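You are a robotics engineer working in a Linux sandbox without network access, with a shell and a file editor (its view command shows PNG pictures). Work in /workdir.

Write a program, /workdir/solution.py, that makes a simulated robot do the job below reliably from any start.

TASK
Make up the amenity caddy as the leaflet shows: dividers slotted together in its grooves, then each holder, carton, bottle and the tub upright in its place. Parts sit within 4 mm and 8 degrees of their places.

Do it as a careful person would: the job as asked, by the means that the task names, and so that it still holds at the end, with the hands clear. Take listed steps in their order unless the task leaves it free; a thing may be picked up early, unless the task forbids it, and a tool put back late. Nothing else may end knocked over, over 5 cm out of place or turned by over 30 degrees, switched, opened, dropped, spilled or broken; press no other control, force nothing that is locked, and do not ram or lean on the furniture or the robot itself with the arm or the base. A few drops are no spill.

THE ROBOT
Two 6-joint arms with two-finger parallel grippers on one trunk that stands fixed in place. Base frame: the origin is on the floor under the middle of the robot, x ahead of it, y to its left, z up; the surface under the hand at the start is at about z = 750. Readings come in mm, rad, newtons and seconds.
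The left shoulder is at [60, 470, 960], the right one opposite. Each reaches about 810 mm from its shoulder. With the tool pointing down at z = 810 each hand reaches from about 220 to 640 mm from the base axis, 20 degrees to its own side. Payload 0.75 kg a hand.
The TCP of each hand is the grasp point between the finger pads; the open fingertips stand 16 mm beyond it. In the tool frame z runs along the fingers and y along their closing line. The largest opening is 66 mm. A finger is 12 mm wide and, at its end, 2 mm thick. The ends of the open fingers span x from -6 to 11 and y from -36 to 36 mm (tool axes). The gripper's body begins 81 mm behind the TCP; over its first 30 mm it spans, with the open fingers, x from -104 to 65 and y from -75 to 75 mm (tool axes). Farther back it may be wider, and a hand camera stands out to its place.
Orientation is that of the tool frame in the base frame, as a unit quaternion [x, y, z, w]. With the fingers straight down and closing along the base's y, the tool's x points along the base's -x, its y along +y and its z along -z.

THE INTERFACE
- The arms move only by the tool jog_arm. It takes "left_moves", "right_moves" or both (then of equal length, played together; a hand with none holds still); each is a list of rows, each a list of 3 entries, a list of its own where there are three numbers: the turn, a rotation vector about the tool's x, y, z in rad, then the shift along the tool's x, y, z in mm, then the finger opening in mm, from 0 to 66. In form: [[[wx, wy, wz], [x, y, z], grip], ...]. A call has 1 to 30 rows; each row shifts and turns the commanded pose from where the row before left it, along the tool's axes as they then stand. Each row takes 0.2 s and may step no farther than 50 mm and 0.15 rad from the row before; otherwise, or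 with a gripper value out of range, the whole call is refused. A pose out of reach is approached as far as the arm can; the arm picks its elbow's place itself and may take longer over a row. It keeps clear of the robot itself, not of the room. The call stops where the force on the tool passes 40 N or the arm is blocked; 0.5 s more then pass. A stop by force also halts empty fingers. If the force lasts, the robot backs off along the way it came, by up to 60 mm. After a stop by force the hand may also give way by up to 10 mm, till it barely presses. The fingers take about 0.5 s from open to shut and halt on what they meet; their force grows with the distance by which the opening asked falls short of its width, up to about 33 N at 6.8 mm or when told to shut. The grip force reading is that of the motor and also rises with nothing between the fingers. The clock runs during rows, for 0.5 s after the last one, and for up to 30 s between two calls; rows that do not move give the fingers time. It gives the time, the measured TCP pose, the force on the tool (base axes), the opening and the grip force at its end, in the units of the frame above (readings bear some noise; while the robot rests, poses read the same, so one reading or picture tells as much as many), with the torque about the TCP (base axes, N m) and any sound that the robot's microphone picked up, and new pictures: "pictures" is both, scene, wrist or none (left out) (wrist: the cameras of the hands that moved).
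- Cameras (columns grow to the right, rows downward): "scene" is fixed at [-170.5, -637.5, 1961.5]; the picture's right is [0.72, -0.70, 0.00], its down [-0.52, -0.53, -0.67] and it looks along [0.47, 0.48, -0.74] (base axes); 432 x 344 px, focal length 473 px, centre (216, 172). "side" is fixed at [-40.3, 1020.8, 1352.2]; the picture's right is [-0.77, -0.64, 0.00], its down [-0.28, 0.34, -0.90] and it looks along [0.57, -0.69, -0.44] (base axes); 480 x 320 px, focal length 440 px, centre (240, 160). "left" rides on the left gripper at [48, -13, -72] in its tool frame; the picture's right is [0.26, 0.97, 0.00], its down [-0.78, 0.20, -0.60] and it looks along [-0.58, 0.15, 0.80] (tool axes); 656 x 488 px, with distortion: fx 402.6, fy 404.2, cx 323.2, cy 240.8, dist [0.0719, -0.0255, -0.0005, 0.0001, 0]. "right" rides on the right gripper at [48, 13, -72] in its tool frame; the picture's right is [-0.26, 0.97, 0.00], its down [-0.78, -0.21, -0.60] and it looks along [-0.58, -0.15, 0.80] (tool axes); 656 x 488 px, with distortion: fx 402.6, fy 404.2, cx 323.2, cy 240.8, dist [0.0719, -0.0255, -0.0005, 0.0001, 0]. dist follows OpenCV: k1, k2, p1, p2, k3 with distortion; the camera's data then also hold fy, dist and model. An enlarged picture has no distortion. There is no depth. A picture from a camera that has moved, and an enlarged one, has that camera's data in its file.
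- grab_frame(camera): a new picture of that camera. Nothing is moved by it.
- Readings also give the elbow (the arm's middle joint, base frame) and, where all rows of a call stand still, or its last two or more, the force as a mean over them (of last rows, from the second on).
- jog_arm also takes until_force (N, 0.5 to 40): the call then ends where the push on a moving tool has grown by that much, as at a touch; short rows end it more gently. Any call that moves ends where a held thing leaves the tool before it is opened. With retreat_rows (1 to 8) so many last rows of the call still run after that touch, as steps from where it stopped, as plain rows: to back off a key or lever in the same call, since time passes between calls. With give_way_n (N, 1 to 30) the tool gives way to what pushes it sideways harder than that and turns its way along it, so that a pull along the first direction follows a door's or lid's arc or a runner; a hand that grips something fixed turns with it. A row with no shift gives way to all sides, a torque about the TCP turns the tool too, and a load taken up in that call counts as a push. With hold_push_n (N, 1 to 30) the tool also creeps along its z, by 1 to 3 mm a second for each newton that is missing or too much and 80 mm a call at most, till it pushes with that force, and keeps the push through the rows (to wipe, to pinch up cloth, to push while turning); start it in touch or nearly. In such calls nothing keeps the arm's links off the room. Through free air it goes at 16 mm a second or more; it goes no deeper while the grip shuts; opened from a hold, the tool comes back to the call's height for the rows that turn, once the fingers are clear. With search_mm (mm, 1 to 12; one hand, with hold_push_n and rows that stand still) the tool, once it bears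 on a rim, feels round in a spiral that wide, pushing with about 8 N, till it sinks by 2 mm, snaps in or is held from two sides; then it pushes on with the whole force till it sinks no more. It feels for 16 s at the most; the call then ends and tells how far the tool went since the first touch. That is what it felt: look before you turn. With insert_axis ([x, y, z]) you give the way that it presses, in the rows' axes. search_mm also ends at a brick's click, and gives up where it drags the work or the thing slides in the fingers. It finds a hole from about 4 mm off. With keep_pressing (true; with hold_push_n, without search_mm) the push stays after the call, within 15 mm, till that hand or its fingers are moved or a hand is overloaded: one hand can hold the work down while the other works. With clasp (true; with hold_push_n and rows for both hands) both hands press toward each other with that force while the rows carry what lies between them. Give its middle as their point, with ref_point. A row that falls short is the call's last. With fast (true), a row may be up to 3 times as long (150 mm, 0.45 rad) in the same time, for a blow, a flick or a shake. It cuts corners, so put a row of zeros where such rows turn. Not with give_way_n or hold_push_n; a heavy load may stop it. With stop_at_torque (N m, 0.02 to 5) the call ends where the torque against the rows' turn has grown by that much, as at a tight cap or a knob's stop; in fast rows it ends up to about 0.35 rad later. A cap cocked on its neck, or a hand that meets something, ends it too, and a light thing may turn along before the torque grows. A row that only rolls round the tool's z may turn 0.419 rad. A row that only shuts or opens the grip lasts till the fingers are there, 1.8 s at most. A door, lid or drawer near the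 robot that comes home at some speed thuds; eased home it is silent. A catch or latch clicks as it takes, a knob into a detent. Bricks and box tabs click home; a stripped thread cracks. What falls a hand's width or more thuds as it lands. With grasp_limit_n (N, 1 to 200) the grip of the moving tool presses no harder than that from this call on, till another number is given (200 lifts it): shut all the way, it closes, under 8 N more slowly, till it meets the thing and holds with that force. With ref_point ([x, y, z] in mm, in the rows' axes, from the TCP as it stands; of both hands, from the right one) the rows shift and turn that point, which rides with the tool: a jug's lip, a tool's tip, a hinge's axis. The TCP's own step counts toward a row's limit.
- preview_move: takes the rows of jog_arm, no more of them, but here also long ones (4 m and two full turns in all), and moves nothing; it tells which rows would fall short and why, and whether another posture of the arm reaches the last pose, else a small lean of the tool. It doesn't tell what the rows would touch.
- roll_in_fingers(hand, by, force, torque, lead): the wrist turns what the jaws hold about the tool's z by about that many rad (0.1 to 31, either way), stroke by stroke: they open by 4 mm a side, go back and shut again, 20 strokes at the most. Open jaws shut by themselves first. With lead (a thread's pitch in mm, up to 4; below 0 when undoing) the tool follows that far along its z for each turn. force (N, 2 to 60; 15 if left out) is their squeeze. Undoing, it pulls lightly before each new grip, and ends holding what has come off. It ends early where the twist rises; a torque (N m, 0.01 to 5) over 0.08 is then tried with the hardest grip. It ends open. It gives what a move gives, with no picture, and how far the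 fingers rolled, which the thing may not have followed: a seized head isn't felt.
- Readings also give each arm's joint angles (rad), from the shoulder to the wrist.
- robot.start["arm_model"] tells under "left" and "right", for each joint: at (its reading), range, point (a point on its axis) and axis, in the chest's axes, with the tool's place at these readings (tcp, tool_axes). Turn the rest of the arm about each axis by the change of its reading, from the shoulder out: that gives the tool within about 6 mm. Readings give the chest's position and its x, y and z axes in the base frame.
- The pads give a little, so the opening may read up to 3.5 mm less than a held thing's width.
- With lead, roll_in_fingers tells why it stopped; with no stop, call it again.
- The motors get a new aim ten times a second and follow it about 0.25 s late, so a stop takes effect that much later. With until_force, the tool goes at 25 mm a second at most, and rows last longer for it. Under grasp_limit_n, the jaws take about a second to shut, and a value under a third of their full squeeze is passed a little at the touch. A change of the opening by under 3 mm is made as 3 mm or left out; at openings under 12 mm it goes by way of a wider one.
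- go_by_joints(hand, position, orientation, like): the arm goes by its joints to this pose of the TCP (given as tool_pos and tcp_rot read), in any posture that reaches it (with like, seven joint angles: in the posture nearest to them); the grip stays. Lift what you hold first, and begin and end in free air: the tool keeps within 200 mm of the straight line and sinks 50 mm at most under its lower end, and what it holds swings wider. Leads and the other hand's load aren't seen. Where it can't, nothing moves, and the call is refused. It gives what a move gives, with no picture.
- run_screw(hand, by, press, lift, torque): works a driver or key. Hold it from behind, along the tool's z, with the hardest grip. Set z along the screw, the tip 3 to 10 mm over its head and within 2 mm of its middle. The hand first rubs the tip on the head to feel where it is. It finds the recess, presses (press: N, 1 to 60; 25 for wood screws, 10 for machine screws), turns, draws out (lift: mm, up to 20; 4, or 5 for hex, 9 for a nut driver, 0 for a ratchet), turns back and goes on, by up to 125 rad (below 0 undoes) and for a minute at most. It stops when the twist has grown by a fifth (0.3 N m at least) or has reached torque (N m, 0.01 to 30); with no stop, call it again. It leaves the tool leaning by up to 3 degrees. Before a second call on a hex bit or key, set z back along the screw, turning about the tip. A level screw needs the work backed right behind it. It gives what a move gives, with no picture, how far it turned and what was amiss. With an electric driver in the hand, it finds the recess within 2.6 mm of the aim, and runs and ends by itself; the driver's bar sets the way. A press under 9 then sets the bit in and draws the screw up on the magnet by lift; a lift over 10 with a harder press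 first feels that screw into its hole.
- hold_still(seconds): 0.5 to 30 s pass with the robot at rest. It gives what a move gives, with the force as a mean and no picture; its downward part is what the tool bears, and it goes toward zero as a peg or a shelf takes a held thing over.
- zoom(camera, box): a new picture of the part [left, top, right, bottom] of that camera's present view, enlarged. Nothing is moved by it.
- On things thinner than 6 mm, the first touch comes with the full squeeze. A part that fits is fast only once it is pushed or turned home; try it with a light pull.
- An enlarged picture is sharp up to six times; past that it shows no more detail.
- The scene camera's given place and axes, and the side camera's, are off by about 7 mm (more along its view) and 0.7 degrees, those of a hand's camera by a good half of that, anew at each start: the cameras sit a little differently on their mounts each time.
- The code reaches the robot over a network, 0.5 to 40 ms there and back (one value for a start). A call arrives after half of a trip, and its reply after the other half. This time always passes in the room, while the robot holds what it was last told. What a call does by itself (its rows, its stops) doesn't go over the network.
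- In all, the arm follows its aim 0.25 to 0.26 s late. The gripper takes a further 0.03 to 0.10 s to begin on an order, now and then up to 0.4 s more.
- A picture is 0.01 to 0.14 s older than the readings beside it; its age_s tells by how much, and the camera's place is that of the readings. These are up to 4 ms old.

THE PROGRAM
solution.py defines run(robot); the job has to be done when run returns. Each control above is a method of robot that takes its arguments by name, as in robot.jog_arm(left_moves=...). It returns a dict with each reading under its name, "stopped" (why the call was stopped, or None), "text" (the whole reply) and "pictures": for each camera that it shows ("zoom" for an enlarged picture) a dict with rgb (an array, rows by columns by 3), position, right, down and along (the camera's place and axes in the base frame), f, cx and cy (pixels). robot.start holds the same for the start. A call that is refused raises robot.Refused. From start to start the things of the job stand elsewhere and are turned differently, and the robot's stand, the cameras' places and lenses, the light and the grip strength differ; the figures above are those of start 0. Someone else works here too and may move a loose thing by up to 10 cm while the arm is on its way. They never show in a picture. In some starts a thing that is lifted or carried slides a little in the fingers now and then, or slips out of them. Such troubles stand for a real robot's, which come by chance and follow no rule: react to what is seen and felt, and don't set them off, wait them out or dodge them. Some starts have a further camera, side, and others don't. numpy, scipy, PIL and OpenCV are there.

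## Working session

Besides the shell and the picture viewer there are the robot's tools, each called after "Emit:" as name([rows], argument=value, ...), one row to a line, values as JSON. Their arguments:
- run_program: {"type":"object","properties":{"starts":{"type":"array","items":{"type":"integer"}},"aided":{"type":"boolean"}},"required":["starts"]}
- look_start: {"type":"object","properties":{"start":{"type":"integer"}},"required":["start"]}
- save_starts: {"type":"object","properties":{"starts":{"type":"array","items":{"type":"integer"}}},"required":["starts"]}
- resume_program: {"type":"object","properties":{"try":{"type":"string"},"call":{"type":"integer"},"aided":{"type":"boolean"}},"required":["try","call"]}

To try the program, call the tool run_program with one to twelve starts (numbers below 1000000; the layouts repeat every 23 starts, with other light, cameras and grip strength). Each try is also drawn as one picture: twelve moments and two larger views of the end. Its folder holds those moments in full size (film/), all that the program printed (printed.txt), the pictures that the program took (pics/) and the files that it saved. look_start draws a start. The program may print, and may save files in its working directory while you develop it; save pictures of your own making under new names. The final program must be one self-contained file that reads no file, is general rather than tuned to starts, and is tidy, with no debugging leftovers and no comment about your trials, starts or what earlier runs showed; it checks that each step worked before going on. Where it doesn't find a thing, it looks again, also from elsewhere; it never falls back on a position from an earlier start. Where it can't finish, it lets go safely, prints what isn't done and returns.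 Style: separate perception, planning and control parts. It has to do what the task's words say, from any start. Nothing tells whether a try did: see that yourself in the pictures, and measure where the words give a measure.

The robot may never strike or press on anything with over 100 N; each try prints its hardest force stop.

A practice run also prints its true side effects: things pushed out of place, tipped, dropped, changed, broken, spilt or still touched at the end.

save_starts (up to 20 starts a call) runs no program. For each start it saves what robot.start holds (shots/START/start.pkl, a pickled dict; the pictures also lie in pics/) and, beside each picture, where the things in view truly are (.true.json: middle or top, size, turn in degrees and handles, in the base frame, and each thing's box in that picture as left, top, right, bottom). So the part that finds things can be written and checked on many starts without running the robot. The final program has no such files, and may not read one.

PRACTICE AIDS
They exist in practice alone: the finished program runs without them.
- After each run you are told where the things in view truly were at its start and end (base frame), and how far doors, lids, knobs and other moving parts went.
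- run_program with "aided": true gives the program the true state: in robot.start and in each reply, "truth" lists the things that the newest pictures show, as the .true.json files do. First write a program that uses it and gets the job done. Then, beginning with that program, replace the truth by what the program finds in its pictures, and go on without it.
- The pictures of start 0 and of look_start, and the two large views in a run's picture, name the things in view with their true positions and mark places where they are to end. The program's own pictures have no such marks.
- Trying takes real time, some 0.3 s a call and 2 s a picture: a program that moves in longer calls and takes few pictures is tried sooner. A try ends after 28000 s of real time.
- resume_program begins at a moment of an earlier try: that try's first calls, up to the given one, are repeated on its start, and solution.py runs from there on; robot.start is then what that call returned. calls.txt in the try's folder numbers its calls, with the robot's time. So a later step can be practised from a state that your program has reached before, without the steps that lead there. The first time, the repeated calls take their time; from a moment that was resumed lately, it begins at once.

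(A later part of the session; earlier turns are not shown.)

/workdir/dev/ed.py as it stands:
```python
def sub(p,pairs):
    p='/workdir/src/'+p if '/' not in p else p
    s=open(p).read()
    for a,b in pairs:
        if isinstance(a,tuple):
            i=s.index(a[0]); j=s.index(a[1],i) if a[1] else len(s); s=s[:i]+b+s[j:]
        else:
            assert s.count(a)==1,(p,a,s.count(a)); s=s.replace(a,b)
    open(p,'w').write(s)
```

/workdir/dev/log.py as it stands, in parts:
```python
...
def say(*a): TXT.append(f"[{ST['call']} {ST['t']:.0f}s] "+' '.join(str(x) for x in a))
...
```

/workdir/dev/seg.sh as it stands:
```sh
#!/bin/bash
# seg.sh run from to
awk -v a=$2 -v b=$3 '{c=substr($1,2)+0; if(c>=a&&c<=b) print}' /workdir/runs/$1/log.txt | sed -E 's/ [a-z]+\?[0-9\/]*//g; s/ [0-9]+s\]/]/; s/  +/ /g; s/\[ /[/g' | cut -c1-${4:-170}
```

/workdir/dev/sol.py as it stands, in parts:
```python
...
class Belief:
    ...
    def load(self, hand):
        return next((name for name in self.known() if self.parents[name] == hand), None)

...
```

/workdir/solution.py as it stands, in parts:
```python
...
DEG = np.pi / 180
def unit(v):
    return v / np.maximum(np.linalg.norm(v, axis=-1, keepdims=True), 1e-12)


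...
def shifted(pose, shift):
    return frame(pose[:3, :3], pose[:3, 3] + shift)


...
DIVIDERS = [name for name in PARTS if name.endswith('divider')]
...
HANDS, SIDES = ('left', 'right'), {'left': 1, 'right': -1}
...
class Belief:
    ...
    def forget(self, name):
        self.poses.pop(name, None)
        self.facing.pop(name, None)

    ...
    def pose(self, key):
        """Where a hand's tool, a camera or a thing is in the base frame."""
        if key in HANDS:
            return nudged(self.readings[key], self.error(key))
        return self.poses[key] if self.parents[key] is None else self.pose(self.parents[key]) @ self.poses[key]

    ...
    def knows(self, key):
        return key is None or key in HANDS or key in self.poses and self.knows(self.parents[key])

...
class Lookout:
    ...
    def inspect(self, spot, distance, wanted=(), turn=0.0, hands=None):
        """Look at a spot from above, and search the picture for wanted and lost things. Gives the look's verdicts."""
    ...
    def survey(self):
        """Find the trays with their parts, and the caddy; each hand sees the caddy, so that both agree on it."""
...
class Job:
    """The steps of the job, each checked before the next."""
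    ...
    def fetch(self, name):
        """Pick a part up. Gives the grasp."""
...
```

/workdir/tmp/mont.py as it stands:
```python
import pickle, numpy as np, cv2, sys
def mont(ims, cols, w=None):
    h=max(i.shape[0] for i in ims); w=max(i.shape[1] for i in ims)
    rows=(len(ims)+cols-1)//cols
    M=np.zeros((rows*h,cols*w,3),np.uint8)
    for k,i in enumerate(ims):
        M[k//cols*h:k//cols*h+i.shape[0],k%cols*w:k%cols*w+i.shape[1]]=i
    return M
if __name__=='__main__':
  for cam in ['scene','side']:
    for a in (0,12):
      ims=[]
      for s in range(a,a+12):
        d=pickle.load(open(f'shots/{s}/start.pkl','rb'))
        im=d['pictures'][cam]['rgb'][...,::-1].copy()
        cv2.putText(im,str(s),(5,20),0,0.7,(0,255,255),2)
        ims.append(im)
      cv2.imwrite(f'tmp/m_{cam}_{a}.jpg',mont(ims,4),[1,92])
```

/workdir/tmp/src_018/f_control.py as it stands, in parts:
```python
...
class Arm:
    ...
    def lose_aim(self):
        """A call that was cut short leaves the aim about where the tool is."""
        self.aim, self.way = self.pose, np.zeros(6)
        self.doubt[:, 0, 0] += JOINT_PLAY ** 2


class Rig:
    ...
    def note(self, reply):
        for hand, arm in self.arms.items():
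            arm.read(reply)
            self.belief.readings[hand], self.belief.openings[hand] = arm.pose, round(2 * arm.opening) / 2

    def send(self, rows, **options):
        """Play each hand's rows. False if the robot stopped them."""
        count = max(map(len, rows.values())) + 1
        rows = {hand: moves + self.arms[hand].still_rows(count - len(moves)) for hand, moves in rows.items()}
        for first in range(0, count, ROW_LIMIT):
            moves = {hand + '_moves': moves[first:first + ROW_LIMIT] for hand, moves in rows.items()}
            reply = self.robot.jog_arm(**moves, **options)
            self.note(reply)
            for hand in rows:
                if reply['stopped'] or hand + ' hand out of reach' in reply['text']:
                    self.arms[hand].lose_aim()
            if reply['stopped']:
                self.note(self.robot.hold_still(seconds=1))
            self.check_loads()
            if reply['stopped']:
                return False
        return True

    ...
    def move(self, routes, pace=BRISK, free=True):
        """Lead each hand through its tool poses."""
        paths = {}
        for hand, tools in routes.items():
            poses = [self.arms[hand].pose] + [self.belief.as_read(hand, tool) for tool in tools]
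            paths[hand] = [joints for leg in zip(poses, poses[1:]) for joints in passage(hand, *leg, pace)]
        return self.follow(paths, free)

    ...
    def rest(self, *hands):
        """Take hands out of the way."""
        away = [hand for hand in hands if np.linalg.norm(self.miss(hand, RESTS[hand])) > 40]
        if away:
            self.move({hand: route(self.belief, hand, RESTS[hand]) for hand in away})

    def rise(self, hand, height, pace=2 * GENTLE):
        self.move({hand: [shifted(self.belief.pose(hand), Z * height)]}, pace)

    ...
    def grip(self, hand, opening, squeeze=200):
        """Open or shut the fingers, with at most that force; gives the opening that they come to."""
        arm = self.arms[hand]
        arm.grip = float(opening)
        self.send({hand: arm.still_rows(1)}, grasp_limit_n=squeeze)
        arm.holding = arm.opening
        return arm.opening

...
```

Emit:
run_program(starts=[122,123,124,125,126,127,128,129,130,131,132,133])

```text
start 122: the program ran to its end; ended at 842 s after 593 calls; force stops 0; side effects: none; picture: runs/018_start122/film.png
truly, at the start (base frame, mm): amenity caddy middle [511.0, 54.0, 772.0], turned -86.0 degrees; long divider middle [462.0, 340.0, 772.0], turned -90.0 degrees; short divider middle [402.0, 408.0, 772.0], turned -90.0 degrees; short divider middle [402.0, 272.0, 772.0], turned -90.0 degrees; bottle holder middle [542.0, 400.0, 779.0], turned -90.0 degrees; bottle holder middle [532.0, 303.0, 779.0], turned -20.0 degrees; orange shampoo bottle middle [550.0, -274.0, 802.0], turned -90.0 degrees; white conditioner bottle middle [550.0, -158.0, 802.0], turned -90.0 degrees; green shower gel bottle middle [550.0, -332.0, 802.0], turned -90.0 degrees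; pink lotion bottle middle [550.0, -216.0, 802.0], turned -90.0 degrees; blue dental kit carton middle [412.0, -300.0, 789.0], turned -90.0 degrees; yellow shower cap carton middle [412.0, -190.0, 789.0], turned -90.0 degrees; purple soap carton middle [480.0, -185.0, 786.0], turned -90.0 degrees; teal cotton pad tub middle [480.0, -300.0, 792.0], turned -90.0 degrees; toiletries tray middle [480.0, -245.0, 755.0], turned -90.0 degrees; fittings tray middle [480.0, 340.0, 759.0], turned -90.0 degrees
truly, at the end (base frame, mm): amenity caddy middle [493.0, 54.0, 772.0], turned -92.0 degrees; long divider middle [483.0, 54.0, 777.0], turned -92.0 degrees; short divider middle [494.0, 84.0, 777.0], turned -2.0 degrees; short divider middle [490.0, -4.0, 777.0], turned -2.0 degrees; bottle holder middle [513.0, 40.0, 784.0], turned -92.0 degrees; bottle holder middle [515.0, 128.0, 784.0], turned -92.0 degrees; orange shampoo bottle middle [516.0, 148.0, 813.0], turned -47.0 degrees; white conditioner bottle middle [514.0, 109.0, 813.0], turned -48.0 degrees; green shower gel bottle middle [514.0, 60.0, 813.0], turned -47.0 degrees; pink lotion bottle middle [513.0, 20.0, 813.0], turned -46.0 degrees; blue dental kit carton middle [466.0, 129.0, 794.0], turned -92.0 degrees; yellow shower cap carton middle [464.0, 39.0, 794.0], turned -92.0 degrees; purple soap carton middle [459.0, -32.0, 791.0], turned -93.0 degrees; teal cotton pad tub middle [510.0, -35.0, 797.0], turned -139.0 degrees; fittings tray middle [480.0, 340.0, 759.0], turned -90.0 degrees; toiletries tray middle [480.0, -245.0, 755.0], turned -90.0 degrees
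calls 593 pics 213 sim 842s real 1505s cpu 83s

start 123: the program ran to its end; ended at 762 s after 544 calls; force stops 0; side effects: none; picture: runs/018_start123/film.png
truly, at the start (base frame, mm): amenity caddy middle [524.0, 83.0, 772.0], turned -85.0 degrees; long divider middle [462.0, 386.0, 772.0], turned -90.0 degrees; short divider middle [402.0, 454.0, 772.0], turned -90.0 degrees; short divider middle [402.0, 318.0, 772.0], turned -90.0 degrees; bottle holder middle [542.0, 446.0, 779.0], turned -90.0 degrees; bottle holder middle [542.0, 326.0, 779.0], turned -90.0 degrees; orange shampoo bottle middle [550.0, -224.0, 802.0], turned -90.0 degrees; white conditioner bottle middle [550.0, -108.0, 802.0], turned -90.0 degrees; green shower gel bottle middle [550.0, -282.0, 802.0], turned -90.0 degrees; pink lotion bottle middle [550.0, -166.0, 802.0], turned -90.0 degrees; blue dental kit carton middle [412.0, -250.0, 789.0], turned -90.0 degrees; yellow shower cap carton middle [412.0, -140.0, 789.0], turned -90.0 degrees; purple soap carton middle [466.0, -123.0, 786.0], turned 103.0 degrees; teal cotton pad tub middle [489.0, -227.0, 792.0], turned 176.0 degrees; toiletries tray middle [480.0, -195.0, 755.0], turned -90.0 degrees; fittings tray middle [480.0, 386.0, 759.0], turned -90.0 degrees
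truly, at the end (base frame, mm): amenity caddy middle [514.0, 79.0, 772.0], turned -91.0 degrees; long divider middle [504.0, 79.0, 777.0], turned -91.0 degrees; short divider middle [513.0, 21.0, 777.0], turned -1.0 degrees; short divider middle [515.0, 109.0, 777.0], turned -1.0 degrees; bottle holder middle [535.0, 63.0, 784.0], turned -91.0 degrees; bottle holder middle [535.0, 151.0, 784.0], turned -90.0 degrees; orange shampoo bottle middle [535.0, 172.0, 813.0], turned -29.0 degrees; white conditioner bottle middle [535.0, 132.0, 813.0], turned -2.0 degrees; green shower gel bottle middle [536.0, 82.0, 813.0], turned -46.0 degrees; pink lotion bottle middle [536.0, 45.0, 813.0], turned -60.0 degrees; blue dental kit carton middle [486.0, 153.0, 794.0], turned -91.0 degrees; yellow shower cap carton middle [485.0, 66.0, 794.0], turned -90.0 degrees; purple soap carton middle [484.0, -7.0, 791.0], turned 89.0 degrees; teal cotton pad tub middle [532.0, -7.0, 797.0], turned -155.0 degrees; fittings tray middle [482.0, 386.0, 759.0], turned -90.0 degrees; toiletries tray middle [480.0, -195.0, 755.0], turned -90.0 degrees
calls 544 pics 194 sim 762s real 1318s cpu 73s

start 124: the program ran to its end; ended at 794 s after 548 calls; force stops 0; side effects: none; picture: runs/018_start124/film.png
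truly, at the start (base frame, mm): amenity caddy middle [496.0, -64.0, 772.0], turned -96.0 degrees; long divider middle [463.0, 240.0, 772.0], turned -91.0 degrees; short divider middle [403.0, 308.0, 772.0], turned -91.0 degrees; short divider middle [402.0, 172.0, 772.0], turned -91.0 degrees; bottle holder middle [543.0, 299.0, 779.0], turned -91.0 degrees; bottle holder middle [528.0, 149.0, 779.0], turned 96.0 degrees; orange shampoo bottle middle [555.0, -368.0, 802.0], turned -89.0 degrees; white conditioner bottle middle [553.0, -252.0, 802.0], turned -89.0 degrees; green shower gel bottle middle [555.0, -426.0, 802.0], turned -89.0 degrees; pink lotion bottle middle [554.0, -310.0, 802.0], turned -89.0 degrees; blue dental kit carton middle [417.0, -396.0, 789.0], turned -89.0 degrees; yellow shower cap carton middle [415.0, -286.0, 789.0], turned -89.0 degrees; purple soap carton middle [497.0, -290.0, 786.0], turned -59.0 degrees; teal cotton pad tub middle [485.0, -395.0, 792.0], turned -89.0 degrees; fittings tray middle [481.0, 239.0, 759.0], turned -91.0 degrees; toiletries tray middle [484.0, -340.0, 755.0], turned -89.0 degrees
truly, at the end (base frame, mm): amenity caddy middle [488.0, -52.0, 772.0], turned -89.0 degrees; long divider middle [479.0, -52.0, 777.0], turned -89.0 degrees; short divider middle [488.0, -23.0, 777.0], turned 1.0 degrees; short divider middle [490.0, -111.0, 777.0], turned 1.0 degrees; bottle holder middle [508.0, 21.0, 784.0], turned -89.0 degrees; bottle holder middle [510.0, -68.0, 784.0], turned 91.0 degrees; orange shampoo bottle middle [508.0, 41.0, 813.0], turned -14.0 degrees; white conditioner bottle middle [508.0, 0.0, 813.0], turned -29.0 degrees; green shower gel bottle middle [510.0, -48.0, 813.0], turned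 -29.0 degrees; pink lotion bottle middle [511.0, -87.0, 813.0], turned -46.0 degrees; blue dental kit carton middle [458.0, 22.0, 794.0], turned -89.0 degrees; yellow shower cap carton middle [461.0, -68.0, 794.0], turned -89.0 degrees; purple soap carton middle [462.0, -141.0, 791.0], turned -89.0 degrees; teal cotton pad tub middle [512.0, -140.0, 797.0], turned -43.0 degrees; toiletries tray middle [484.0, -340.0, 755.0], turned -89.0 degrees; fittings tray middle [480.0, 239.0, 759.0], turned -90.0 degrees
calls 548 pics 193 sim 794s real 1356s cpu 84s

start 125: the program ran to its end; ended at 759 s after 548 calls; force stops 0; side effects: none; picture: runs/018_start125/film.png
truly, at the start (base frame, mm): amenity caddy middle [566.0, 42.0, 772.0], turned -99.0 degrees; long divider middle [512.0, 340.0, 772.0], turned -90.0 degrees; short divider middle [452.0, 408.0, 772.0], turned -90.0 degrees; short divider middle [452.0, 272.0, 772.0], turned -90.0 degrees; bottle holder middle [591.0, 357.0, 779.0], turned -89.0 degrees; bottle holder middle [580.0, 239.0, 779.0], turned 173.0 degrees; orange shampoo bottle middle [600.0, -274.0, 802.0], turned -90.0 degrees; white conditioner bottle middle [600.0, -158.0, 802.0], turned -90.0 degrees; green shower gel bottle middle [600.0, -332.0, 802.0], turned -90.0 degrees; pink lotion bottle middle [543.0, -230.0, 802.0], turned 130.0 degrees; blue dental kit carton middle [462.0, -300.0, 789.0], turned -90.0 degrees; yellow shower cap carton middle [462.0, -190.0, 789.0], turned -90.0 degrees; purple soap carton middle [535.0, -165.0, 786.0], turned 151.0 degrees; teal cotton pad tub middle [526.0, -320.0, 792.0], turned -2.0 degrees; fittings tray middle [530.0, 340.0, 759.0], turned -90.0 degrees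; toiletries tray middle [530.0, -245.0, 755.0], turned -90.0 degrees
truly, at the end (base frame, mm): amenity caddy middle [556.0, 29.0, 772.0], turned -91.0 degrees; long divider middle [546.0, 29.0, 777.0], turned -92.0 degrees; short divider middle [555.0, -30.0, 777.0], turned -1.0 degrees; short divider middle [557.0, 59.0, 777.0], turned -1.0 degrees; bottle holder middle [577.0, 14.0, 784.0], turned -91.0 degrees; bottle holder middle [579.0, 104.0, 784.0], turned 89.0 degrees; orange shampoo bottle middle [580.0, 122.0, 813.0], turned 1.0 degrees; white conditioner bottle middle [579.0, 85.0, 813.0], turned -61.0 degrees; green shower gel bottle middle [578.0, 34.0, 813.0], turned -47.0 degrees; pink lotion bottle middle [577.0, -5.0, 813.0], turned 157.0 degrees; blue dental kit carton middle [530.0, 103.0, 794.0], turned -91.0 degrees; yellow shower cap carton middle [527.0, 14.0, 794.0], turned -92.0 degrees; purple soap carton middle [524.0, -58.0, 791.0], turned 88.0 degrees; teal cotton pad tub middle [575.0, -60.0, 797.0], turned 43.0 degrees; fittings tray middle [530.0, 340.0, 759.0], turned -90.0 degrees; toiletries tray middle [530.0, -245.0, 755.0], turned -90.0 degrees
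calls 548 pics 200 sim 759s real 1306s cpu 66s

start 126: the program ran to its end; ended at 769 s after 547 calls; force stops 0; side effects: none; picture: runs/018_start126/film.png
truly, at the start (base frame, mm): amenity caddy middle [562.0, 58.0, 772.0], turned -90.0 degrees; long divider middle [512.0, 340.0, 772.0], turned -90.0 degrees; short divider middle [452.0, 408.0, 772.0], turned -90.0 degrees; short divider middle [452.0, 272.0, 772.0], turned -90.0 degrees; bottle holder middle [592.0, 400.0, 779.0], turned -90.0 degrees; bottle holder middle [577.0, 274.0, 779.0], turned 33.0 degrees; orange shampoo bottle middle [605.0, -277.0, 802.0], turned -92.0 degrees; white conditioner bottle middle [608.0, -161.0, 802.0], turned -92.0 degrees; green shower gel bottle middle [603.0, -335.0, 802.0], turned -92.0 degrees; pink lotion bottle middle [589.0, -221.0, 802.0], turned 8.0 degrees; blue dental kit carton middle [466.0, -299.0, 789.0], turned -92.0 degrees; yellow shower cap carton middle [469.0, -189.0, 789.0], turned -92.0 degrees; purple soap carton middle [537.0, -186.0, 786.0], turned -92.0 degrees; teal cotton pad tub middle [534.0, -301.0, 792.0], turned -92.0 degrees; fittings tray middle [530.0, 340.0, 759.0], turned -90.0 degrees; folded teal t-shirt middle [555.0, -548.0, 781.0], turned -89.0 degrees
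truly, at the end (base frame, mm): amenity caddy middle [551.0, 46.0, 772.0], turned -91.0 degrees; long divider middle [540.0, 46.0, 777.0], turned -91.0 degrees; short divider middle [549.0, -12.0, 777.0], turned -1.0 degrees; short divider middle [551.0, 76.0, 777.0], turned -1.0 degrees; bottle holder middle [571.0, 32.0, 784.0], turned -91.0 degrees; bottle holder middle [572.0, 118.0, 784.0], turned 89.0 degrees; orange shampoo bottle middle [572.0, 138.0, 813.0], turned -34.0 degrees; white conditioner bottle middle [572.0, 99.0, 813.0], turned 12.0 degrees; green shower gel bottle middle [571.0, 51.0, 813.0], turned -47.0 degrees; pink lotion bottle middle [571.0, 13.0, 813.0], turned 34.0 degrees; blue dental kit carton middle [523.0, 119.0, 794.0], turned -90.0 degrees; yellow shower cap carton middle [522.0, 31.0, 794.0], turned -91.0 degrees; purple soap carton middle [519.0, -41.0, 791.0], turned -92.0 degrees; teal cotton pad tub middle [570.0, -43.0, 797.0], turned -49.0 degrees; fittings tray middle [529.0, 340.0, 759.0], turned -90.0 degrees; toiletries tray middle [536.0, -246.0, 755.0], turned -92.0 degrees
calls 547 pics 193 sim 769s real 1308s cpu 68s

start 127: the program ran to its end; ended at 818 s after 569 calls; force stops 0; side effects: none; picture: runs/018_start127/film.png
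truly, at the start (base frame, mm): amenity caddy middle [577.0, 83.0, 772.0], turned -97.0 degrees; long divider middle [517.0, 391.0, 772.0], turned -92.0 degrees; short divider middle [460.0, 461.0, 772.0], turned -92.0 degrees; short divider middle [455.0, 325.0, 772.0], turned -92.0 degrees; bottle holder middle [589.0, 442.0, 779.0], turned -104.0 degrees; bottle holder middle [595.0, 328.0, 779.0], turned -92.0 degrees; orange shampoo bottle middle [603.0, -233.0, 802.0], turned -91.0 degrees; white conditioner bottle middle [606.0, -117.0, 802.0], turned -91.0 degrees; green shower gel bottle middle [601.0, -291.0, 802.0], turned -91.0 degrees; pink lotion bottle middle [604.0, -175.0, 802.0], turned -91.0 degrees; blue dental kit carton middle [464.0, -255.0, 789.0], turned -91.0 degrees; yellow shower cap carton middle [467.0, -145.0, 789.0], turned -91.0 degrees; purple soap carton middle [552.0, -145.0, 786.0], turned 75.0 degrees; teal cotton pad tub middle [533.0, -285.0, 792.0], turned -28.0 degrees; toiletries tray middle [533.0, -202.0, 755.0], turned -91.0 degrees; fittings tray middle [535.0, 390.0, 759.0], turned -92.0 degrees
truly, at the end (base frame, mm): amenity caddy middle [566.0, 76.0, 772.0], turned -91.0 degrees; long divider middle [556.0, 76.0, 777.0], turned -91.0 degrees; short divider middle [564.0, 18.0, 777.0], turned -1.0 degrees; short divider middle [567.0, 105.0, 777.0], turned -1.0 degrees; bottle holder middle [587.0, 61.0, 784.0], turned 89.0 degrees; bottle holder middle [588.0, 149.0, 784.0], turned 89.0 degrees; orange shampoo bottle middle [588.0, 170.0, 813.0], turned -31.0 degrees; white conditioner bottle middle [588.0, 130.0, 813.0], turned -1.0 degrees; green shower gel bottle middle [587.0, 81.0, 813.0], turned -47.0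 degrees; pink lotion bottle middle [587.0, 42.0, 813.0], turned -33.0 degrees; blue dental kit carton middle [538.0, 151.0, 794.0], turned -91.0 degrees; yellow shower cap carton middle [537.0, 63.0, 794.0], turned -92.0 degrees; purple soap carton middle [534.0, -11.0, 791.0], turned 88.0 degrees; teal cotton pad tub middle [585.0, -14.0, 797.0], turned 13.0 degrees; fittings tray middle [537.0, 390.0, 759.0], turned -92.0 degrees; toiletries tray middle [533.0, -202.0, 755.0], turned -91.0 degrees
calls 569 pics 199 sim 818s real 1400s cpu 73s

start 128: the program ran to its end; ended at 840 s after 589 calls; force stops 0; side effects: none; picture: runs/018_start128/film.png
truly, at the start (base frame, mm): amenity caddy middle [526.0, -58.0, 772.0], turned -94.0 degrees; long divider middle [472.0, 240.0, 772.0], turned -90.0 degrees; short divider middle [413.0, 308.0, 772.0], turned -90.0 degrees; short divider middle [412.0, 172.0, 772.0], turned -90.0 degrees; bottle holder middle [530.0, 300.0, 779.0], turned 72.0 degrees; bottle holder middle [531.0, 167.0, 779.0], turned 112.0 degrees; orange shampoo bottle middle [550.0, -374.0, 802.0], turned -90.0 degrees; white conditioner bottle middle [550.0, -258.0, 802.0], turned -90.0 degrees; green shower gel bottle middle [550.0, -432.0, 802.0], turned -90.0 degrees; pink lotion bottle middle [550.0, -316.0, 802.0], turned -90.0 degrees; blue dental kit carton middle [412.0, -400.0, 789.0], turned -90.0 degrees; yellow shower cap carton middle [412.0, -290.0, 789.0], turned -90.0 degrees; purple soap carton middle [462.0, -332.0, 786.0], turned 103.0 degrees; teal cotton pad tub middle [480.0, -400.0, 792.0], turned -90.0 degrees; fittings tray middle [490.0, 240.0, 759.0], turned -90.0 degrees; toiletries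 tray middle [480.0, -345.0, 755.0], turned -90.0 degrees
truly, at the end (base frame, mm): amenity caddy middle [512.0, -51.0, 772.0], turned -88.0 degrees; long divider middle [502.0, -51.0, 777.0], turned -88.0 degrees; short divider middle [511.0, -22.0, 777.0], turned 2.0 degrees; short divider middle [514.0, -110.0, 777.0], turned 2.0 degrees; bottle holder middle [530.0, 23.0, 784.0], turned 92.0 degrees; bottle holder middle [534.0, -65.0, 784.0], turned 92.0 degrees; orange shampoo bottle middle [530.0, 43.0, 813.0], turned -13.0 degrees; white conditioner bottle middle [532.0, 3.0, 813.0], turned -13.0 degrees; green shower gel bottle middle [534.0, -47.0, 813.0], turned -26.0 degrees; pink lotion bottle middle [535.0, -84.0, 813.0], turned -43.0 degrees; blue dental kit carton middle [481.0, 21.0, 794.0], turned -88.0 degrees; yellow shower cap carton middle [485.0, -66.0, 794.0], turned -88.0 degrees; purple soap carton middle [487.0, -139.0, 791.0], turned 91.0 degrees; teal cotton pad tub middle [536.0, -138.0, 797.0], turned 2.0 degrees; toiletries tray middle [480.0, -345.0, 755.0], turned -90.0 degrees; fittings tray middle [491.0, 240.0, 759.0], turned -90.0 degrees
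calls 589 pics 211 sim 840s real 1544s cpu 79s

start 129: the program ran to its end; ended at 781 s after 559 calls; force stops 0; side effects: none; picture: runs/018_start129/film.png
truly, at the start (base frame, mm): amenity caddy middle [554.0, 84.0, 772.0], turned -93.0 degrees; long divider middle [512.0, 390.0, 772.0], turned -90.0 degrees; short divider middle [452.0, 458.0, 772.0], turned -90.0 degrees; short divider middle [452.0, 322.0, 772.0], turned -90.0 degrees; bottle holder middle [584.0, 476.0, 779.0], turned -62.0 degrees; bottle holder middle [587.0, 307.0, 779.0], turned -52.0 degrees; orange shampoo bottle middle [600.0, -224.0, 802.0], turned -90.0 degrees; white conditioner bottle middle [600.0, -108.0, 802.0], turned -90.0 degrees; green shower gel bottle middle [600.0, -282.0, 802.0], turned -90.0 degrees; pink lotion bottle middle [600.0, -166.0, 802.0], turned -90.0 degrees; blue dental kit carton middle [462.0, -250.0, 789.0], turned -90.0 degrees; yellow shower cap carton middle [462.0, -140.0, 789.0], turned -90.0 degrees; purple soap carton middle [534.0, -154.0, 786.0], turned -126.0 degrees; teal cotton pad tub middle [530.0, -250.0, 792.0], turned -90.0 degrees; toiletries tray middle [530.0, -195.0, 755.0], turned -90.0 degrees; fittings tray middle [530.0, 390.0, 759.0], turned -90.0 degrees
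truly, at the end (base frame, mm): amenity caddy middle [544.0, 79.0, 772.0], turned -91.0 degrees; long divider middle [533.0, 79.0, 777.0], turned -91.0 degrees; short divider middle [544.0, 109.0, 777.0], turned -1.0 degrees; short divider middle [542.0, 20.0, 777.0], turned -1.0 degrees; bottle holder middle [564.0, 62.0, 784.0], turned -91.0 degrees; bottle holder middle [566.0, 153.0, 784.0], turned -91.0 degrees; orange shampoo bottle middle [567.0, 173.0, 813.0], turned -24.0 degrees; white conditioner bottle middle [566.0, 134.0, 813.0], turned 13.0 degrees; green shower gel bottle middle [564.0, 82.0, 813.0], turned -47.0 degrees; pink lotion bottle middle [563.0, 42.0, 813.0], turned -33.0 degrees; blue dental kit carton middle [516.0, 154.0, 794.0], turned -91.0 degrees; yellow shower cap carton middle [515.0, 66.0, 794.0], turned -92.0 degrees; purple soap carton middle [511.0, -9.0, 791.0], turned -92.0 degrees; teal cotton pad tub middle [562.0, -11.0, 797.0], turned -62.0 degrees; fittings tray middle [528.0, 390.0, 759.0], turned -90.0 degrees; toiletries tray middle [530.0, -195.0, 755.0], turned -90.0 degrees
calls 559 pics 197 sim 781s real 1352s cpu 75s

start 130: the program ran to its end; ended at 763 s after 546 calls; force stops 0; side effects: none; picture: runs/018_start130/film.png
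truly, at the start (base frame, mm): amenity caddy middle [569.0, 98.0, 772.0], turned -99.0 degrees; long divider middle [512.0, 390.0, 772.0], turned -90.0 degrees; short divider middle [452.0, 458.0, 772.0], turned -90.0 degrees; short divider middle [452.0, 322.0, 772.0], turned -90.0 degrees; bottle holder middle [592.0, 450.0, 779.0], turned -90.0 degrees; bottle holder middle [569.0, 321.0, 779.0], turned -103.0 degrees; orange shampoo bottle middle [600.0, -224.0, 802.0], turned -90.0 degrees; white conditioner bottle middle [600.0, -108.0, 802.0], turned -90.0 degrees; green shower gel bottle middle [600.0, -282.0, 802.0], turned -90.0 degrees; pink lotion bottle middle [600.0, -166.0, 802.0], turned -90.0 degrees; blue dental kit carton middle [462.0, -250.0, 789.0], turned -90.0 degrees; yellow shower cap carton middle [462.0, -140.0, 789.0], turned -90.0 degrees; purple soap carton middle [537.0, -115.0, 786.0], turned 158.0 degrees; teal cotton pad tub middle [522.0, -283.0, 792.0], turned 4.0 degrees; toiletries tray middle [530.0, -195.0, 755.0], turned -90.0 degrees; fittings tray middle [530.0, 390.0, 759.0], turned -90.0 degrees
truly, at the end (base frame, mm): amenity caddy middle [556.0, 84.0, 772.0], turned -92.0 degrees; long divider middle [546.0, 84.0, 777.0], turned -92.0 degrees; short divider middle [554.0, 26.0, 777.0], turned -2.0 degrees; short divider middle [557.0, 113.0, 777.0], turned -2.0 degrees; bottle holder middle [577.0, 68.0, 784.0], turned -92.0 degrees; bottle holder middle [579.0, 156.0, 784.0], turned 89.0 degrees; orange shampoo bottle middle [580.0, 176.0, 813.0], turned -20.0 degrees; white conditioner bottle middle [579.0, 136.0, 813.0], turned 11.0 degrees; green shower gel bottle middle [578.0, 88.0, 813.0], turned -47.0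 degrees; pink lotion bottle middle [577.0, 49.0, 813.0], turned -14.0 degrees; blue dental kit carton middle [530.0, 158.0, 794.0], turned -92.0 degrees; yellow shower cap carton middle [528.0, 72.0, 794.0], turned -92.0 degrees; purple soap carton middle [525.0, -3.0, 791.0], turned 88.0 degrees; teal cotton pad tub middle [575.0, -6.0, 797.0], turned 47.0 degrees; fittings tray middle [530.0, 390.0, 759.0], turned -90.0 degrees; toiletries tray middle [530.0, -195.0, 755.0], turned -90.0 degrees
calls 546 pics 193 sim 764s real 1304s cpu 70s

start 131: the program ran to its end; ended at 748 s after 541 calls; force stops 0; side effects: none; picture: runs/018_start131/film.png
truly, at the start (base frame, mm): amenity caddy middle [558.0, -14.0, 772.0], turned -95.0 degrees; long divider middle [513.0, 281.0, 772.0], turned -89.0 degrees; short divider middle [453.0, 348.0, 772.0], turned -89.0 degrees; short divider middle [454.0, 212.0, 772.0], turned -89.0 degrees; bottle holder middle [599.0, 358.0, 779.0], turned 4.0 degrees; bottle holder middle [594.0, 222.0, 779.0], turned -89.0 degrees; orange shampoo bottle middle [604.0, -342.0, 802.0], turned -92.0 degrees; white conditioner bottle middle [586.0, -228.0, 802.0], turned -68.0 degrees; green shower gel bottle middle [602.0, -400.0, 802.0], turned -92.0 degrees; pink lotion bottle middle [605.0, -284.0, 802.0], turned -92.0 degrees; blue dental kit carton middle [465.0, -364.0, 789.0], turned -92.0 degrees; yellow shower cap carton middle [468.0, -254.0, 789.0], turned -92.0 degrees; purple soap carton middle [537.0, -291.0, 786.0], turned 91.0 degrees; teal cotton pad tub middle [533.0, -366.0, 792.0], turned -92.0 degrees; toiletries tray middle [535.0, -311.0, 755.0], turned -92.0 degrees; folded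 teal t-shirt middle [555.0, -598.0, 781.0], turned -89.0 degrees
truly, at the end (base frame, mm): amenity caddy middle [552.0, -20.0, 772.0], turned -89.0 degrees; long divider middle [542.0, -20.0, 777.0], turned -89.0 degrees; short divider middle [551.0, 9.0, 777.0], turned 1.0 degrees; short divider middle [553.0, -79.0, 777.0], turned 1.0 degrees; bottle holder middle [574.0, -33.0, 784.0], turned -89.0 degrees; bottle holder middle [571.0, 52.0, 784.0], turned -89.0 degrees; orange shampoo bottle middle [572.0, 73.0, 813.0], turned -22.0 degrees; white conditioner bottle middle [572.0, 33.0, 813.0], turned -21.0 degrees; green shower gel bottle middle [574.0, -14.0, 813.0], turned -31.0 degrees; pink lotion bottle middle [574.0, -52.0, 813.0], turned -43.0 degrees; blue dental kit carton middle [523.0, 53.0, 794.0], turned -89.0 degrees; yellow shower cap carton middle [524.0, -35.0, 794.0], turned -89.0 degrees; purple soap carton middle [525.0, -110.0, 791.0], turned 90.0 degrees; teal cotton pad tub middle [575.0, -108.0, 797.0], turned -31.0 degrees; fittings tray middle [529.0, 281.0, 759.0], turned -90.0 degrees; toiletries tray middle [535.0, -311.0, 755.0], turned -92.0 degrees
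calls 541 pics 195 sim 748s real 1348s cpu 73s

start 132: the program ran to its end; ended at 807 s after 577 calls; force stops 0; side effects: none; picture: runs/018_start132/film.png
truly, at the start (base frame, mm): amenity caddy middle [573.0, 98.0, 772.0], turned -97.0 degrees; long divider middle [512.0, 390.0, 772.0], turned -90.0 degrees; short divider middle [452.0, 458.0, 772.0], turned -90.0 degrees; short divider middle [452.0, 322.0, 772.0], turned -90.0 degrees; bottle holder middle [582.0, 477.0, 779.0], turned -32.0 degrees; bottle holder middle [573.0, 310.0, 779.0], turned 83.0 degrees; orange shampoo bottle middle [607.0, -219.0, 802.0], turned -90.0 degrees; white conditioner bottle middle [606.0, -103.0, 802.0], turned -90.0 degrees; green shower gel bottle middle [607.0, -277.0, 802.0], turned -90.0 degrees; pink lotion bottle middle [607.0, -161.0, 802.0], turned -90.0 degrees; blue dental kit carton middle [469.0, -246.0, 789.0], turned -90.0 degrees; yellow shower cap carton middle [469.0, -136.0, 789.0], turned -90.0 degrees; purple soap carton middle [537.0, -131.0, 786.0], turned -90.0 degrees; teal cotton pad tub middle [538.0, -229.0, 792.0], turned -152.0 degrees; toiletries tray middle [537.0, -191.0, 755.0], turned -90.0 degrees; fittings tray middle [530.0, 390.0, 759.0], turned -90.0 degrees
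truly, at the end (base frame, mm): amenity caddy middle [561.0, 97.0, 772.0], turned -92.0 degrees; long divider middle [551.0, 97.0, 777.0], turned -92.0 degrees; short divider middle [559.0, 38.0, 777.0], turned -2.0 degrees; short divider middle [562.0, 126.0, 777.0], turned -2.0 degrees; bottle holder middle [582.0, 81.0, 784.0], turned -92.0 degrees; bottle holder middle [585.0, 168.0, 784.0], turned -92.0 degrees; orange shampoo bottle middle [586.0, 188.0, 813.0], turned -32.0 degrees; white conditioner bottle middle [584.0, 149.0, 813.0], turned -2.0 degrees; green shower gel bottle middle [583.0, 101.0, 813.0], turned -46.0 degrees; pink lotion bottle middle [582.0, 62.0, 813.0], turned -16.0 degrees; blue dental kit carton middle [532.0, 169.0, 794.0], turned -92.0 degrees; yellow shower cap carton middle [533.0, 85.0, 794.0], turned -92.0 degrees; purple soap carton middle [530.0, 10.0, 791.0], turned -93.0 degrees; teal cotton pad tub middle [578.0, 8.0, 797.0], turned -123.0 degrees; fittings tray middle [529.0, 390.0, 759.0], turned -90.0 degrees; toiletries tray middle [537.0, -191.0, 755.0], turned -90.0 degrees
calls 577 pics 203 sim 807s real 1446s cpu 80s

start 133: the program ran to its end; ended at 831 s after 593 calls; force stops 0; side effects: none; picture: runs/018_start133/film.png
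truly, at the start (base frame, mm): amenity caddy middle [531.0, -69.0, 772.0], turned -85.0 degrees; long divider middle [462.0, 240.0, 772.0], turned -90.0 degrees; short divider middle [402.0, 308.0, 772.0], turned -90.0 degrees; short divider middle [402.0, 172.0, 772.0], turned -90.0 degrees; bottle holder middle [542.0, 300.0, 779.0], turned -90.0 degrees; bottle holder middle [542.0, 180.0, 779.0], turned -90.0 degrees; orange shampoo bottle middle [550.0, -374.0, 802.0], turned -90.0 degrees; white conditioner bottle middle [489.0, -335.0, 802.0], turned -127.0 degrees; green shower gel bottle middle [550.0, -432.0, 802.0], turned -90.0 degrees; pink lotion bottle middle [550.0, -316.0, 802.0], turned -90.0 degrees; blue dental kit carton middle [412.0, -400.0, 789.0], turned -90.0 degrees; yellow shower cap carton middle [412.0, -290.0, 789.0], turned -90.0 degrees; purple soap carton middle [494.0, -262.0, 786.0], turned 111.0 degrees; teal cotton pad tub middle [480.0, -400.0, 792.0], turned -90.0 degrees; toiletries tray middle [480.0, -345.0, 755.0], turned -90.0 degrees; fittings tray middle [480.0, 240.0, 759.0], turned -90.0 degrees
truly, at the end (base frame, mm): amenity caddy middle [515.0, -62.0, 772.0], turned -88.0 degrees; long divider middle [505.0, -62.0, 777.0], turned -88.0 degrees; short divider middle [514.0, -32.0, 777.0], turned 2.0 degrees; short divider middle [517.0, -120.0, 777.0], turned 2.0 degrees; bottle holder middle [537.0, -77.0, 784.0], turned -88.0 degrees; bottle holder middle [532.0, 14.0, 784.0], turned -87.0 degrees; orange shampoo bottle middle [531.0, 35.0, 813.0], turned -100.0 degrees; white conditioner bottle middle [534.0, -5.0, 813.0], turned -33.0 degrees; green shower gel bottle middle [536.0, -58.0, 813.0], turned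 -28.0 degrees; pink lotion bottle middle [538.0, -96.0, 813.0], turned -27.0 degrees; blue dental kit carton middle [484.0, 11.0, 794.0], turned -88.0 degrees; yellow shower cap carton middle [488.0, -77.0, 794.0], turned -88.0 degrees; purple soap carton middle [489.0, -150.0, 791.0], turned 91.0 degrees; teal cotton pad tub middle [540.0, -148.0, 797.0], turned -58.0 degrees; toiletries tray middle [480.0, -345.0, 755.0], turned -90.0 degrees; fittings tray middle [480.0, 240.0, 759.0], turned -90.0 degrees
calls 593 pics 206 sim 831s real 1442s cpu 81s
```

```bash
cd /workdir; python3 dev/sum.py 018; cat dev/sum.py; cat dev/x4.py; grep -h "STOPPED" runs/018_start*/log.txt
```

```text
122 surv@0i6 draw@14h2i2 lodi@43e2 fishdi@89e2 seshdi@135e2s6 fiho@211 seho@246 tub@280h2i1<los soap@318 shca@349 deki@381 shamp@414 condi@446i1 shge@487 lotio@522i4 push@567 842s
123 surv@0i7 draw@16h2i2 lodi@49 fishdi@85 seshdi@126 fiho@169 seho@202 tub@237s1 soap@276 shca@308 deki@340e2 shamp@377 condi@409 shge@440 lotio@474i4 push@518 762s
124 surv@0i8 draw@18h2i2 lodi@52 fishdi@92 seshdi@132 fiho@169 seho@203 tub@236 soap@269 shca@302h2i1 deki@338 shamp@372 condi@406 shge@441 lotio@475i4 push@520 794s
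125 surv@0i6 draw@14i1 lodi@32 fishdi@71 seshdi@109 fiho@149 seho@181 tub@212e2s5!sin!low soap@286 shca@318 deki@349 shamp@382 condi@419 shge@453 lotio@485i4 push@531 759s
126 surv@0i6 draw@14h2i2 lodi@50 fishdi@91 seshdi@131 fiho@172 seho@207 tub@242 soap@272 shca@303h2i1 deki@339e2 shamp@377 condi@410 shge@442 lotio@474i4 push@519 769s
127 surv@0i6 draw@14h3i3 lodi@65 fishdi@106 seshdi@143s3 fiho@196 seho@228 tub@260 soap@293 shca@325 deki@357 shamp@392 condi@427 shge@459 lotio@494i4 push@537 818s
128 surv@0i8 draw@18h2i2 lodi@51 fishdi@90e4 seshdi@147e2s5 fiho@215 seho@249 tub@283 soap@316 shca@348 deki@379 shamp@413e2 condi@451 shge@482 lotio@516i4 push@562 840s
129 surv@0i6 draw@14h2i2 lodi@48 fishdi@91 seshdi@133e2s2 fiho@187e2 seho@226 tub@259 soap@294 shca@324 deki@354 shamp@387 condi@420 shge@454 lotio@489i4 push@533 781s
130 surv@0i6 draw@14h2i2 lodi@49 fishdi@91e2 seshdi@134s1 fiho@180 seho@213 tub@243 soap@277 shca@309 deki@341 shamp@375 condi@410 shge@443 lotio@477i4 push@520 764s
131 surv@0i6 draw@14i1 lodi@30e2 fishdi@76e2 seshdi@120e2 fiho@168 seho@201 tub@233 soap@266 shca@297e2 deki@335e2 shamp@376 condi@408 shge@441 lotio@475i4 push@518 748s
132 surv@0i7 draw@16h3i3<los lodi@57 fishdi@99 seshdi@139s3 fiho@196 seho@231 tub@264 soap@297 shca@328 deki@361 shamp@393 condi@429 shge@460 lotio@496i4e3 push@551 807s
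133 surv@0i7 draw@16h2i2 lodi@49 fishdi@89e2s1 seshdi@142e2s2 fiho@198h2i2ST<los seho@248e2 tub@284 soap@317 shca@348 deki@379 shamp@413 condi@447 shge@483 lotio@520i4 push@566 831s
# per-part summary of logs: sum.py RUN   (h holds, e entry tries, s stirs while lowering, i inspects, flags)
import sys,glob,re
for f in sorted(glob.glob(f'/workdir/runs/{sys.argv[1]}_*/log.txt'),key=lambda f:int(re.findall(r'start(\d+)',f)[0])):
    L=open(f).read().split('\n'); out=[]; new=lambda n,c: out.append(dict(n=n,c=c,h=0,e=0,s=0,i=0,flag='',ph=''))
    for l in L:
        m=re.match(r'\[(\d+) (\d+)s\] (.*)',l)
        if not m: continue
        c,t,x=m.groups(); w=x.split()
        if x.startswith('## install'): new(''.join(a[:2] for a in w[2:]) if len(w)>3 else w[2][:5],c)
        elif x.startswith(('## return_caddy','## push_caddy','## survey','## draw_caddy')): new(w[1][:4],c)
        elif out:
            cur=out[-1]
            if x.startswith('## take_hold'): cur['h']+=1
            if x.startswith('## inspect'): cur['i']+=1
            if x.startswith(('## enter','## lower')): cur['ph']='e' if 'enter' in x else 's'
            if x.startswith(' stir') and cur['ph']: cur[cur['ph']]+=1
            if x.startswith(('STOPPED','TEXT','Traceback')): cur['flag']+=x[0]
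            if x.startswith(('## lose','## put_down')): cur['flag']+='<'+w[1][:3]
            if x.startswith('#FAILED') and 'take_hold' not in x: cur['flag']+='!'+w[1][:3]
    print(f.split('/')[-2][9:],' '.join(f"{p['n']}@{p['c']}"+''.join(f"{k}{p[k]}" for k,d in (('h',1),('i',0),('e',1),('s',0)) if p[k]>d)+p['flag'][:12] for p in out),t+'s')
# force one put_down for every part
_once=set(); _r=Insertion.run
def _run_ins(self):
    if self.name not in _once:
        _once.add(self.name); return False
    return _r(self)
Insertion.run=_run_ins
[209 284s] STOPPED stopped in row 1 (left hand): the held thing left the tool; the commanded pose is now the measured one
```

```bash
cd /workdir && dev/seg.sh 018_start133 204 222 170 | head -40; python3 - <<'E'
import pickle,numpy as np,sys
sys.path.insert(0,'dev')
from dbg import *
for run,c in (('015_start106',336),('017_start111',241),('017_start112',504),('017_start118',443),('018_start133',209)):
    L=pickle.load(open(f'runs/{run}/log.pkl','rb'))
    print(run)
    for e in L:
        if e[0]=='call' and c-3<=e[1]<=c+1 and e[2]!='grab_frame':
            r=e[4]; h='left' if run[-3:] in('111','133') else 'right'
            print('  ',e[1],e[2],{k:len(v) for k,v in e[3].items() if k.endswith('moves')},r['time_s'],r[h+'_tool_pos'],r[h+'_opening'],r[h+'_grasp_force'],[ (k,r[k]) for k in r if 'sound' in k])
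E
```

```text
[204] mv l [542.6 182. 825.3] miss [0.8 0.1 -0.2] [-0.1 0.2 -0.4] F [0.8 -0.5 -3.8] 
[205] mv l [542.6 182. 807.8] miss [-0.6 -2.3 -0.1] [-0.3 0.3 0.3] F [3. -0.6 3.5] C
[206] mv l [542.6 182. 807.8] miss [-1.1 -0.9 -1.1] [0.1 0.2 0.1] F [12.5 -6.5 -3.1] 
[207] grip l 0 -> 52.6 33.1
[208] mv l [541.2 181.8 833.1] miss [0.2 -0.7 -2.1] [-0.1 0.3 0.3] F [-0.8 0.8 -6.2] 
[208] ## approach
[208] ## plan
[209] STOPPED stopped in row 1 (left hand): the held thing left the tool; the commanded pose is now the measured one
[209] TEXT stopped in row 1 (left hand): the held thing left the tool; the commanded pose is now the measured one
[210] ## lose first holder
[210] ## fetch first holder
[210] ## find ['first holder'] [542.1 181.8]
[210] ## inspect [542.1 181.8] 500 ['first holder']
[211] mv r [330. -330. 980.] miss [-1.2 1.7 2.1] [0.8 -0.4 0.6] F [-0.2 0.1 -2. ] 
[212] mv l [321.6 128.2 1126.1] miss [5.5 0.5 -9.3] [0.1 1. 0.5] F [-2.3 4.3 -4.3] 
[213] look l fitr+76/179 seho+97/74~4
[213] search fiho True [536.1 182. 755. ] 97 f0
[213] ## inspect [536.1 182. ] 450 ['first holder']
[214] mv l [341.9 220.7 1085.2] miss [3. -1.9 -9.2] [0.1 1.2 0.5] F [3.1 -3.6 2. ] 
[215] look l fitr+99/99 fiho+95/136 seho+92/127
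[215] ## take_hold first holder
[216] mv l [535.5 188.5 868.7] miss [-4.2 0.3 -14.8] [0.5 1.6 0.2] F [-4.8 1.5 -0.1] 
[217] look l fiho+93/159~2 totr+99/82 soap+95/22
[218] mv l [536.5 181.5 827.3] miss [-4.9 2. -18.7] [1. 1.5 -0. ] F [2.3 -0.1 2.9] 
[219] look l fiho+91/234
[220] mv l [536.5 181.5 825.3] miss [-3. 1.4 -10.9] [0.5 1. 0.3] F [0.9 0.3 -5.1] 
[221] mv l [536.5 181.5 825.3] miss [-1.8 0.7 -4.5] [0.3 0.6 -0.1] F [-0.4 -0.6 -4.6] 
[222] mv l [536.5 181.5 825.3] miss [-0.6 -0.2 -2.1] [-0.1 0.3 0.3] F [2.5 -0.4 -4. ] 
015_start106
   333 jog_arm {'right_moves': 5} 461.7 [462.1, -247.8, 820.7] 55.8 0.0 []
   334 jog_arm {'right_moves': 2} 462.6 [460.9, -249.1, 819.9] 55.8 0.1 []
   335 jog_arm {'right_moves': 2} 465.5 [460.8, -249.1, 821.0] 31.0 9.7 []
   336 jog_arm {'right_moves': 5} 468.0 [463.2, -248.8, 848.9] 0.0 19.4 []
   337 hold_still {} 469.5 [463.1, -248.7, 848.8] 0.0 19.4 []
017_start111
   238 jog_arm {'left_moves': 2} 330.0 [577.8, 488.0, 808.8] 52.7 32.4 []
   239 jog_arm {'left_moves': 5} 331.5 [576.7, 486.5, 829.6] 52.7 33.2 []
   240 jog_arm {'right_moves': 7} 333.7 [577.3, 486.6, 831.0] 52.7 33.5 []
   241 jog_arm {'left_moves': 25} 336.0 [565.1, 460.4, 889.3] 0.0 24.1 []
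   242 hold_still {} 337.5 [565.2, 460.5, 889.4] 0.0 24.0 []
017_start112
   501 jog_arm {'right_moves': 2} 696.2 [545.8, -164.6, 835.6] 29.5 19.6 []
   502 jog_arm {'right_moves': 5} 697.7 [544.8, -165.2, 858.6] 29.5 19.4 []
   503 jog_arm {'left_moves': 7} 699.8 [545.4, -164.9, 860.1] 29.5 19.3 []
   504 jog_arm {'right_moves': 16} 702.1 [546.1, -164.9, 968.6] 0.0 0.1 []
   505 hold_still {} 703.6 [546.0, -164.9, 968.6] 0.0 0.3 []
017_start118
   440 jog_arm {'right_moves': 7} 598.0 [550.1, -381.8, 836.9] 54.8 0.0 []
   441 jog_arm {'right_moves': 2} 598.9 [550.8, -383.2, 837.9] 54.8 0.1 []
   442 jog_arm {'right_moves': 2} 601.1 [551.6, -383.7, 837.7] 29.0 17.7 []
   443 jog_arm {'right_moves': 5} 603.2 [550.9, -383.5, 863.1] 23.4 17.5 []
   444 hold_still {} 604.7 [550.8, -383.4, 863.0] 23.4 17.8 []
018_start133
   206 jog_arm {'left_moves': 2} 279.9 [540.7, 179.4, 807.0] 66.0 0.2 []
   207 jog_arm {'left_moves': 2} 281.0 [540.3, 180.0, 808.4] 52.6 33.1 []
   208 jog_arm {'left_moves': 5} 282.6 [540.5, 179.3, 831.3] 53.3 0.0 []
   209 jog_arm {'right_moves': 25} 283.6 [541.5, 179.3, 832.2] 0.0 25.8 []
   210 hold_still {} 285.1 [541.2, 179.4, 831.9] 0.0 25.7 []
```

```bash
cd /workdir && ls runs/017_start111/pics | tail -50 | grep png | tr '\n' ' '; python3 - <<'E'
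import sys; sys.path.insert(0,'/workdir/dev')
import cv2,numpy as np
a=[cv2.imread(f'/workdir/runs/017_start111/pics/{n}_left.png') for n in (229,245,249,251)]
cv2.imwrite('/workdir/tmp/a.jpg',np.vstack([np.hstack(a[:2]),np.hstack(a[2:])]))
E
```

```text
247_left.png 255_right.png 256_left.png 259_right.png 260_left.png 262_left.png 264_left.png 279_left.png 282_left.png 284_left.png 286_left.png 288_left.png 290_left.png 292_left.png 295_left.png 297_left.png 299_left.png 301_left.png 303_left.png 307_right.png 309_right.png 311_right.png 313_right.png 315_right.png 317_right.png [ WARN:0@0.004] global loadsave.cpp:275 findDecoder imread_('/workdir/runs/017_start111/pics/229_left.png'): can't open/read file: check file path/integrity
[ WARN:0@0.004] global loadsave.cpp:275 findDecoder imread_('/workdir/runs/017_start111/pics/245_left.png'): can't open/read file: check file path/integrity
[ WARN:0@0.004] global loadsave.cpp:275 findDecoder imread_('/workdir/runs/017_start111/pics/249_left.png'): can't open/read file: check file path/integrity
[ WARN:0@0.004] global loadsave.cpp:275 findDecoder imread_('/workdir/runs/017_start111/pics/251_left.png'): can't open/read file: check file path/integrity
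Traceback (most recent call last):
  File "<stdin>", line 4, in <module>
cv2.error: OpenCV(4.12.0) :-1: error: (-5:Bad argument) in function 'imwrite'
> Overload resolution failed:
>  - img data type = object is not supported
>  - Expected Ptr<cv::UMat> for argument 'img'
```

```bash
cd /workdir && python3 - <<'E'
import sys; sys.path.insert(0,'dev')
from ed import sub
sub('f_control.py',[("""            for hand in rows:
                if reply['stopped'] or hand + ' hand out of reach' in reply['text']:
                    self.arms[hand].lose_aim()
""","""            for hand, arm in self.arms.items():
                halted = reply['stopped'] and (hand in rows or hand + ' hand' in reply['stopped'])
                if halted or hand + ' hand out of reach' in reply['text']:
                    arm.lose_aim()
""")])
E
cat > dev/x5.py <<'E'
# drop parts and photograph them
def _drops(robot):
    job=Job(robot); rig,belief,lk=job.rig,job.belief,job.lookout
    lk.survey()
    rng=np.random.default_rng(int(abs(robot.start['left_tool_pos'][0]*10+robot.start['right_tool_pos'][1]*7)))
    names=[rng.choice(DIVIDERS),rng.choice(['first holder','second holder']),'tub',*rng.choice(['shampoo','conditioner','shower gel','lotion'],2,replace=False),rng.choice(DIVIDERS)]
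    for name in dict.fromkeys(map(str,names)):
        try:
            if not belief.knows(name): continue
            g=job.fetch(name); h=g.hand
            goal=shifted(belief.pose(h),unit((np.array([300,0,0])-belief.pose(h)[:3,3])*(1,1,0))*rng.uniform(0,30)+Z*rng.uniform(25,75))
            rig.move({h:[shifted(belief.pose(h),Z*(goal[2,3]-belief.pose(h)[2,3])),goal]})
            spot=belief.pose(name)[:3,3]; say('DROP',name,spot)
            belief.forget(name); lk.last_seen.pop(name,None); rig.grip(h,g.width+4); rig.rise(h,40)
            for turn,d in ((0,500),(-25,450),(20,350)):
                lk.inspect(spot,d,(),turn*DEG); lk.last_seen={n:v for n,v in lk.last_seen.items() if belief.knows(n)}
        except (Stuck,Slipped) as e: say('ERR',e)
    rig.rest(*HANDS)
_run=_drops
E
./build.sh dev/log.py dev/x5.py; tail -5 solution.py; cat shots/0/pics/*left.true.json | head -c 900
```

```text
            for turn,d in ((0,500),(-25,450),(20,350)):
                lk.inspect(spot,d,(),turn*DEG); lk.last_seen={n:v for n,v in lk.last_seen.items() if belief.knows(n)}
        except (Stuck,Slipped) as e: say('ERR',e)
    rig.rest(*HANDS)
_run=_drops
{"time_s": 0.0, "things": [{"name": "amenity caddy", "centre": [527.0, -12.0, 772.0], "size": [252.0, 116.0, 44.0], "yaw": -96.0, "tilt": 0, "foot_top_z": [750.0, 794.0], "box": [-16, 76, 286, 294]}, {"name": "long divider", "centre": [462.0, 290.0, 772.0], "size": [239.0, 4.0, 34.0], "yaw": -90.0, "tilt": 0, "foot_top_z": [755.0, 789.0], "box": [343, 173, 576, 247]}, {"name": "short divider", "centre": [402.0, 358.0, 772.0], "size": [103.0, 4.0, 34.0], "yaw": -90.0, "tilt": 0, "foot_top_z": [755.0, 789.0], "box": [503, 150, 620, 198]}, {"name": "short divider", "centre": [402.0, 222.0, 772.0], "size": [103.0, 4.0, 34.0], "yaw":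 -90.0, "tilt": 0, "foot_top_z": [755.0, 789.0], "box": [366, 112, 487, 164]}, {"name": "bottle holder", "centre": [542.0, 350.0, 779.0], "size": [81.0, 53.0, 48.0], "yaw": -90.0, "tilt": 0, "foot_top_z": [755.0, 803.0], "box": [427, 263, 448, 313]}, {"name": "bot
```

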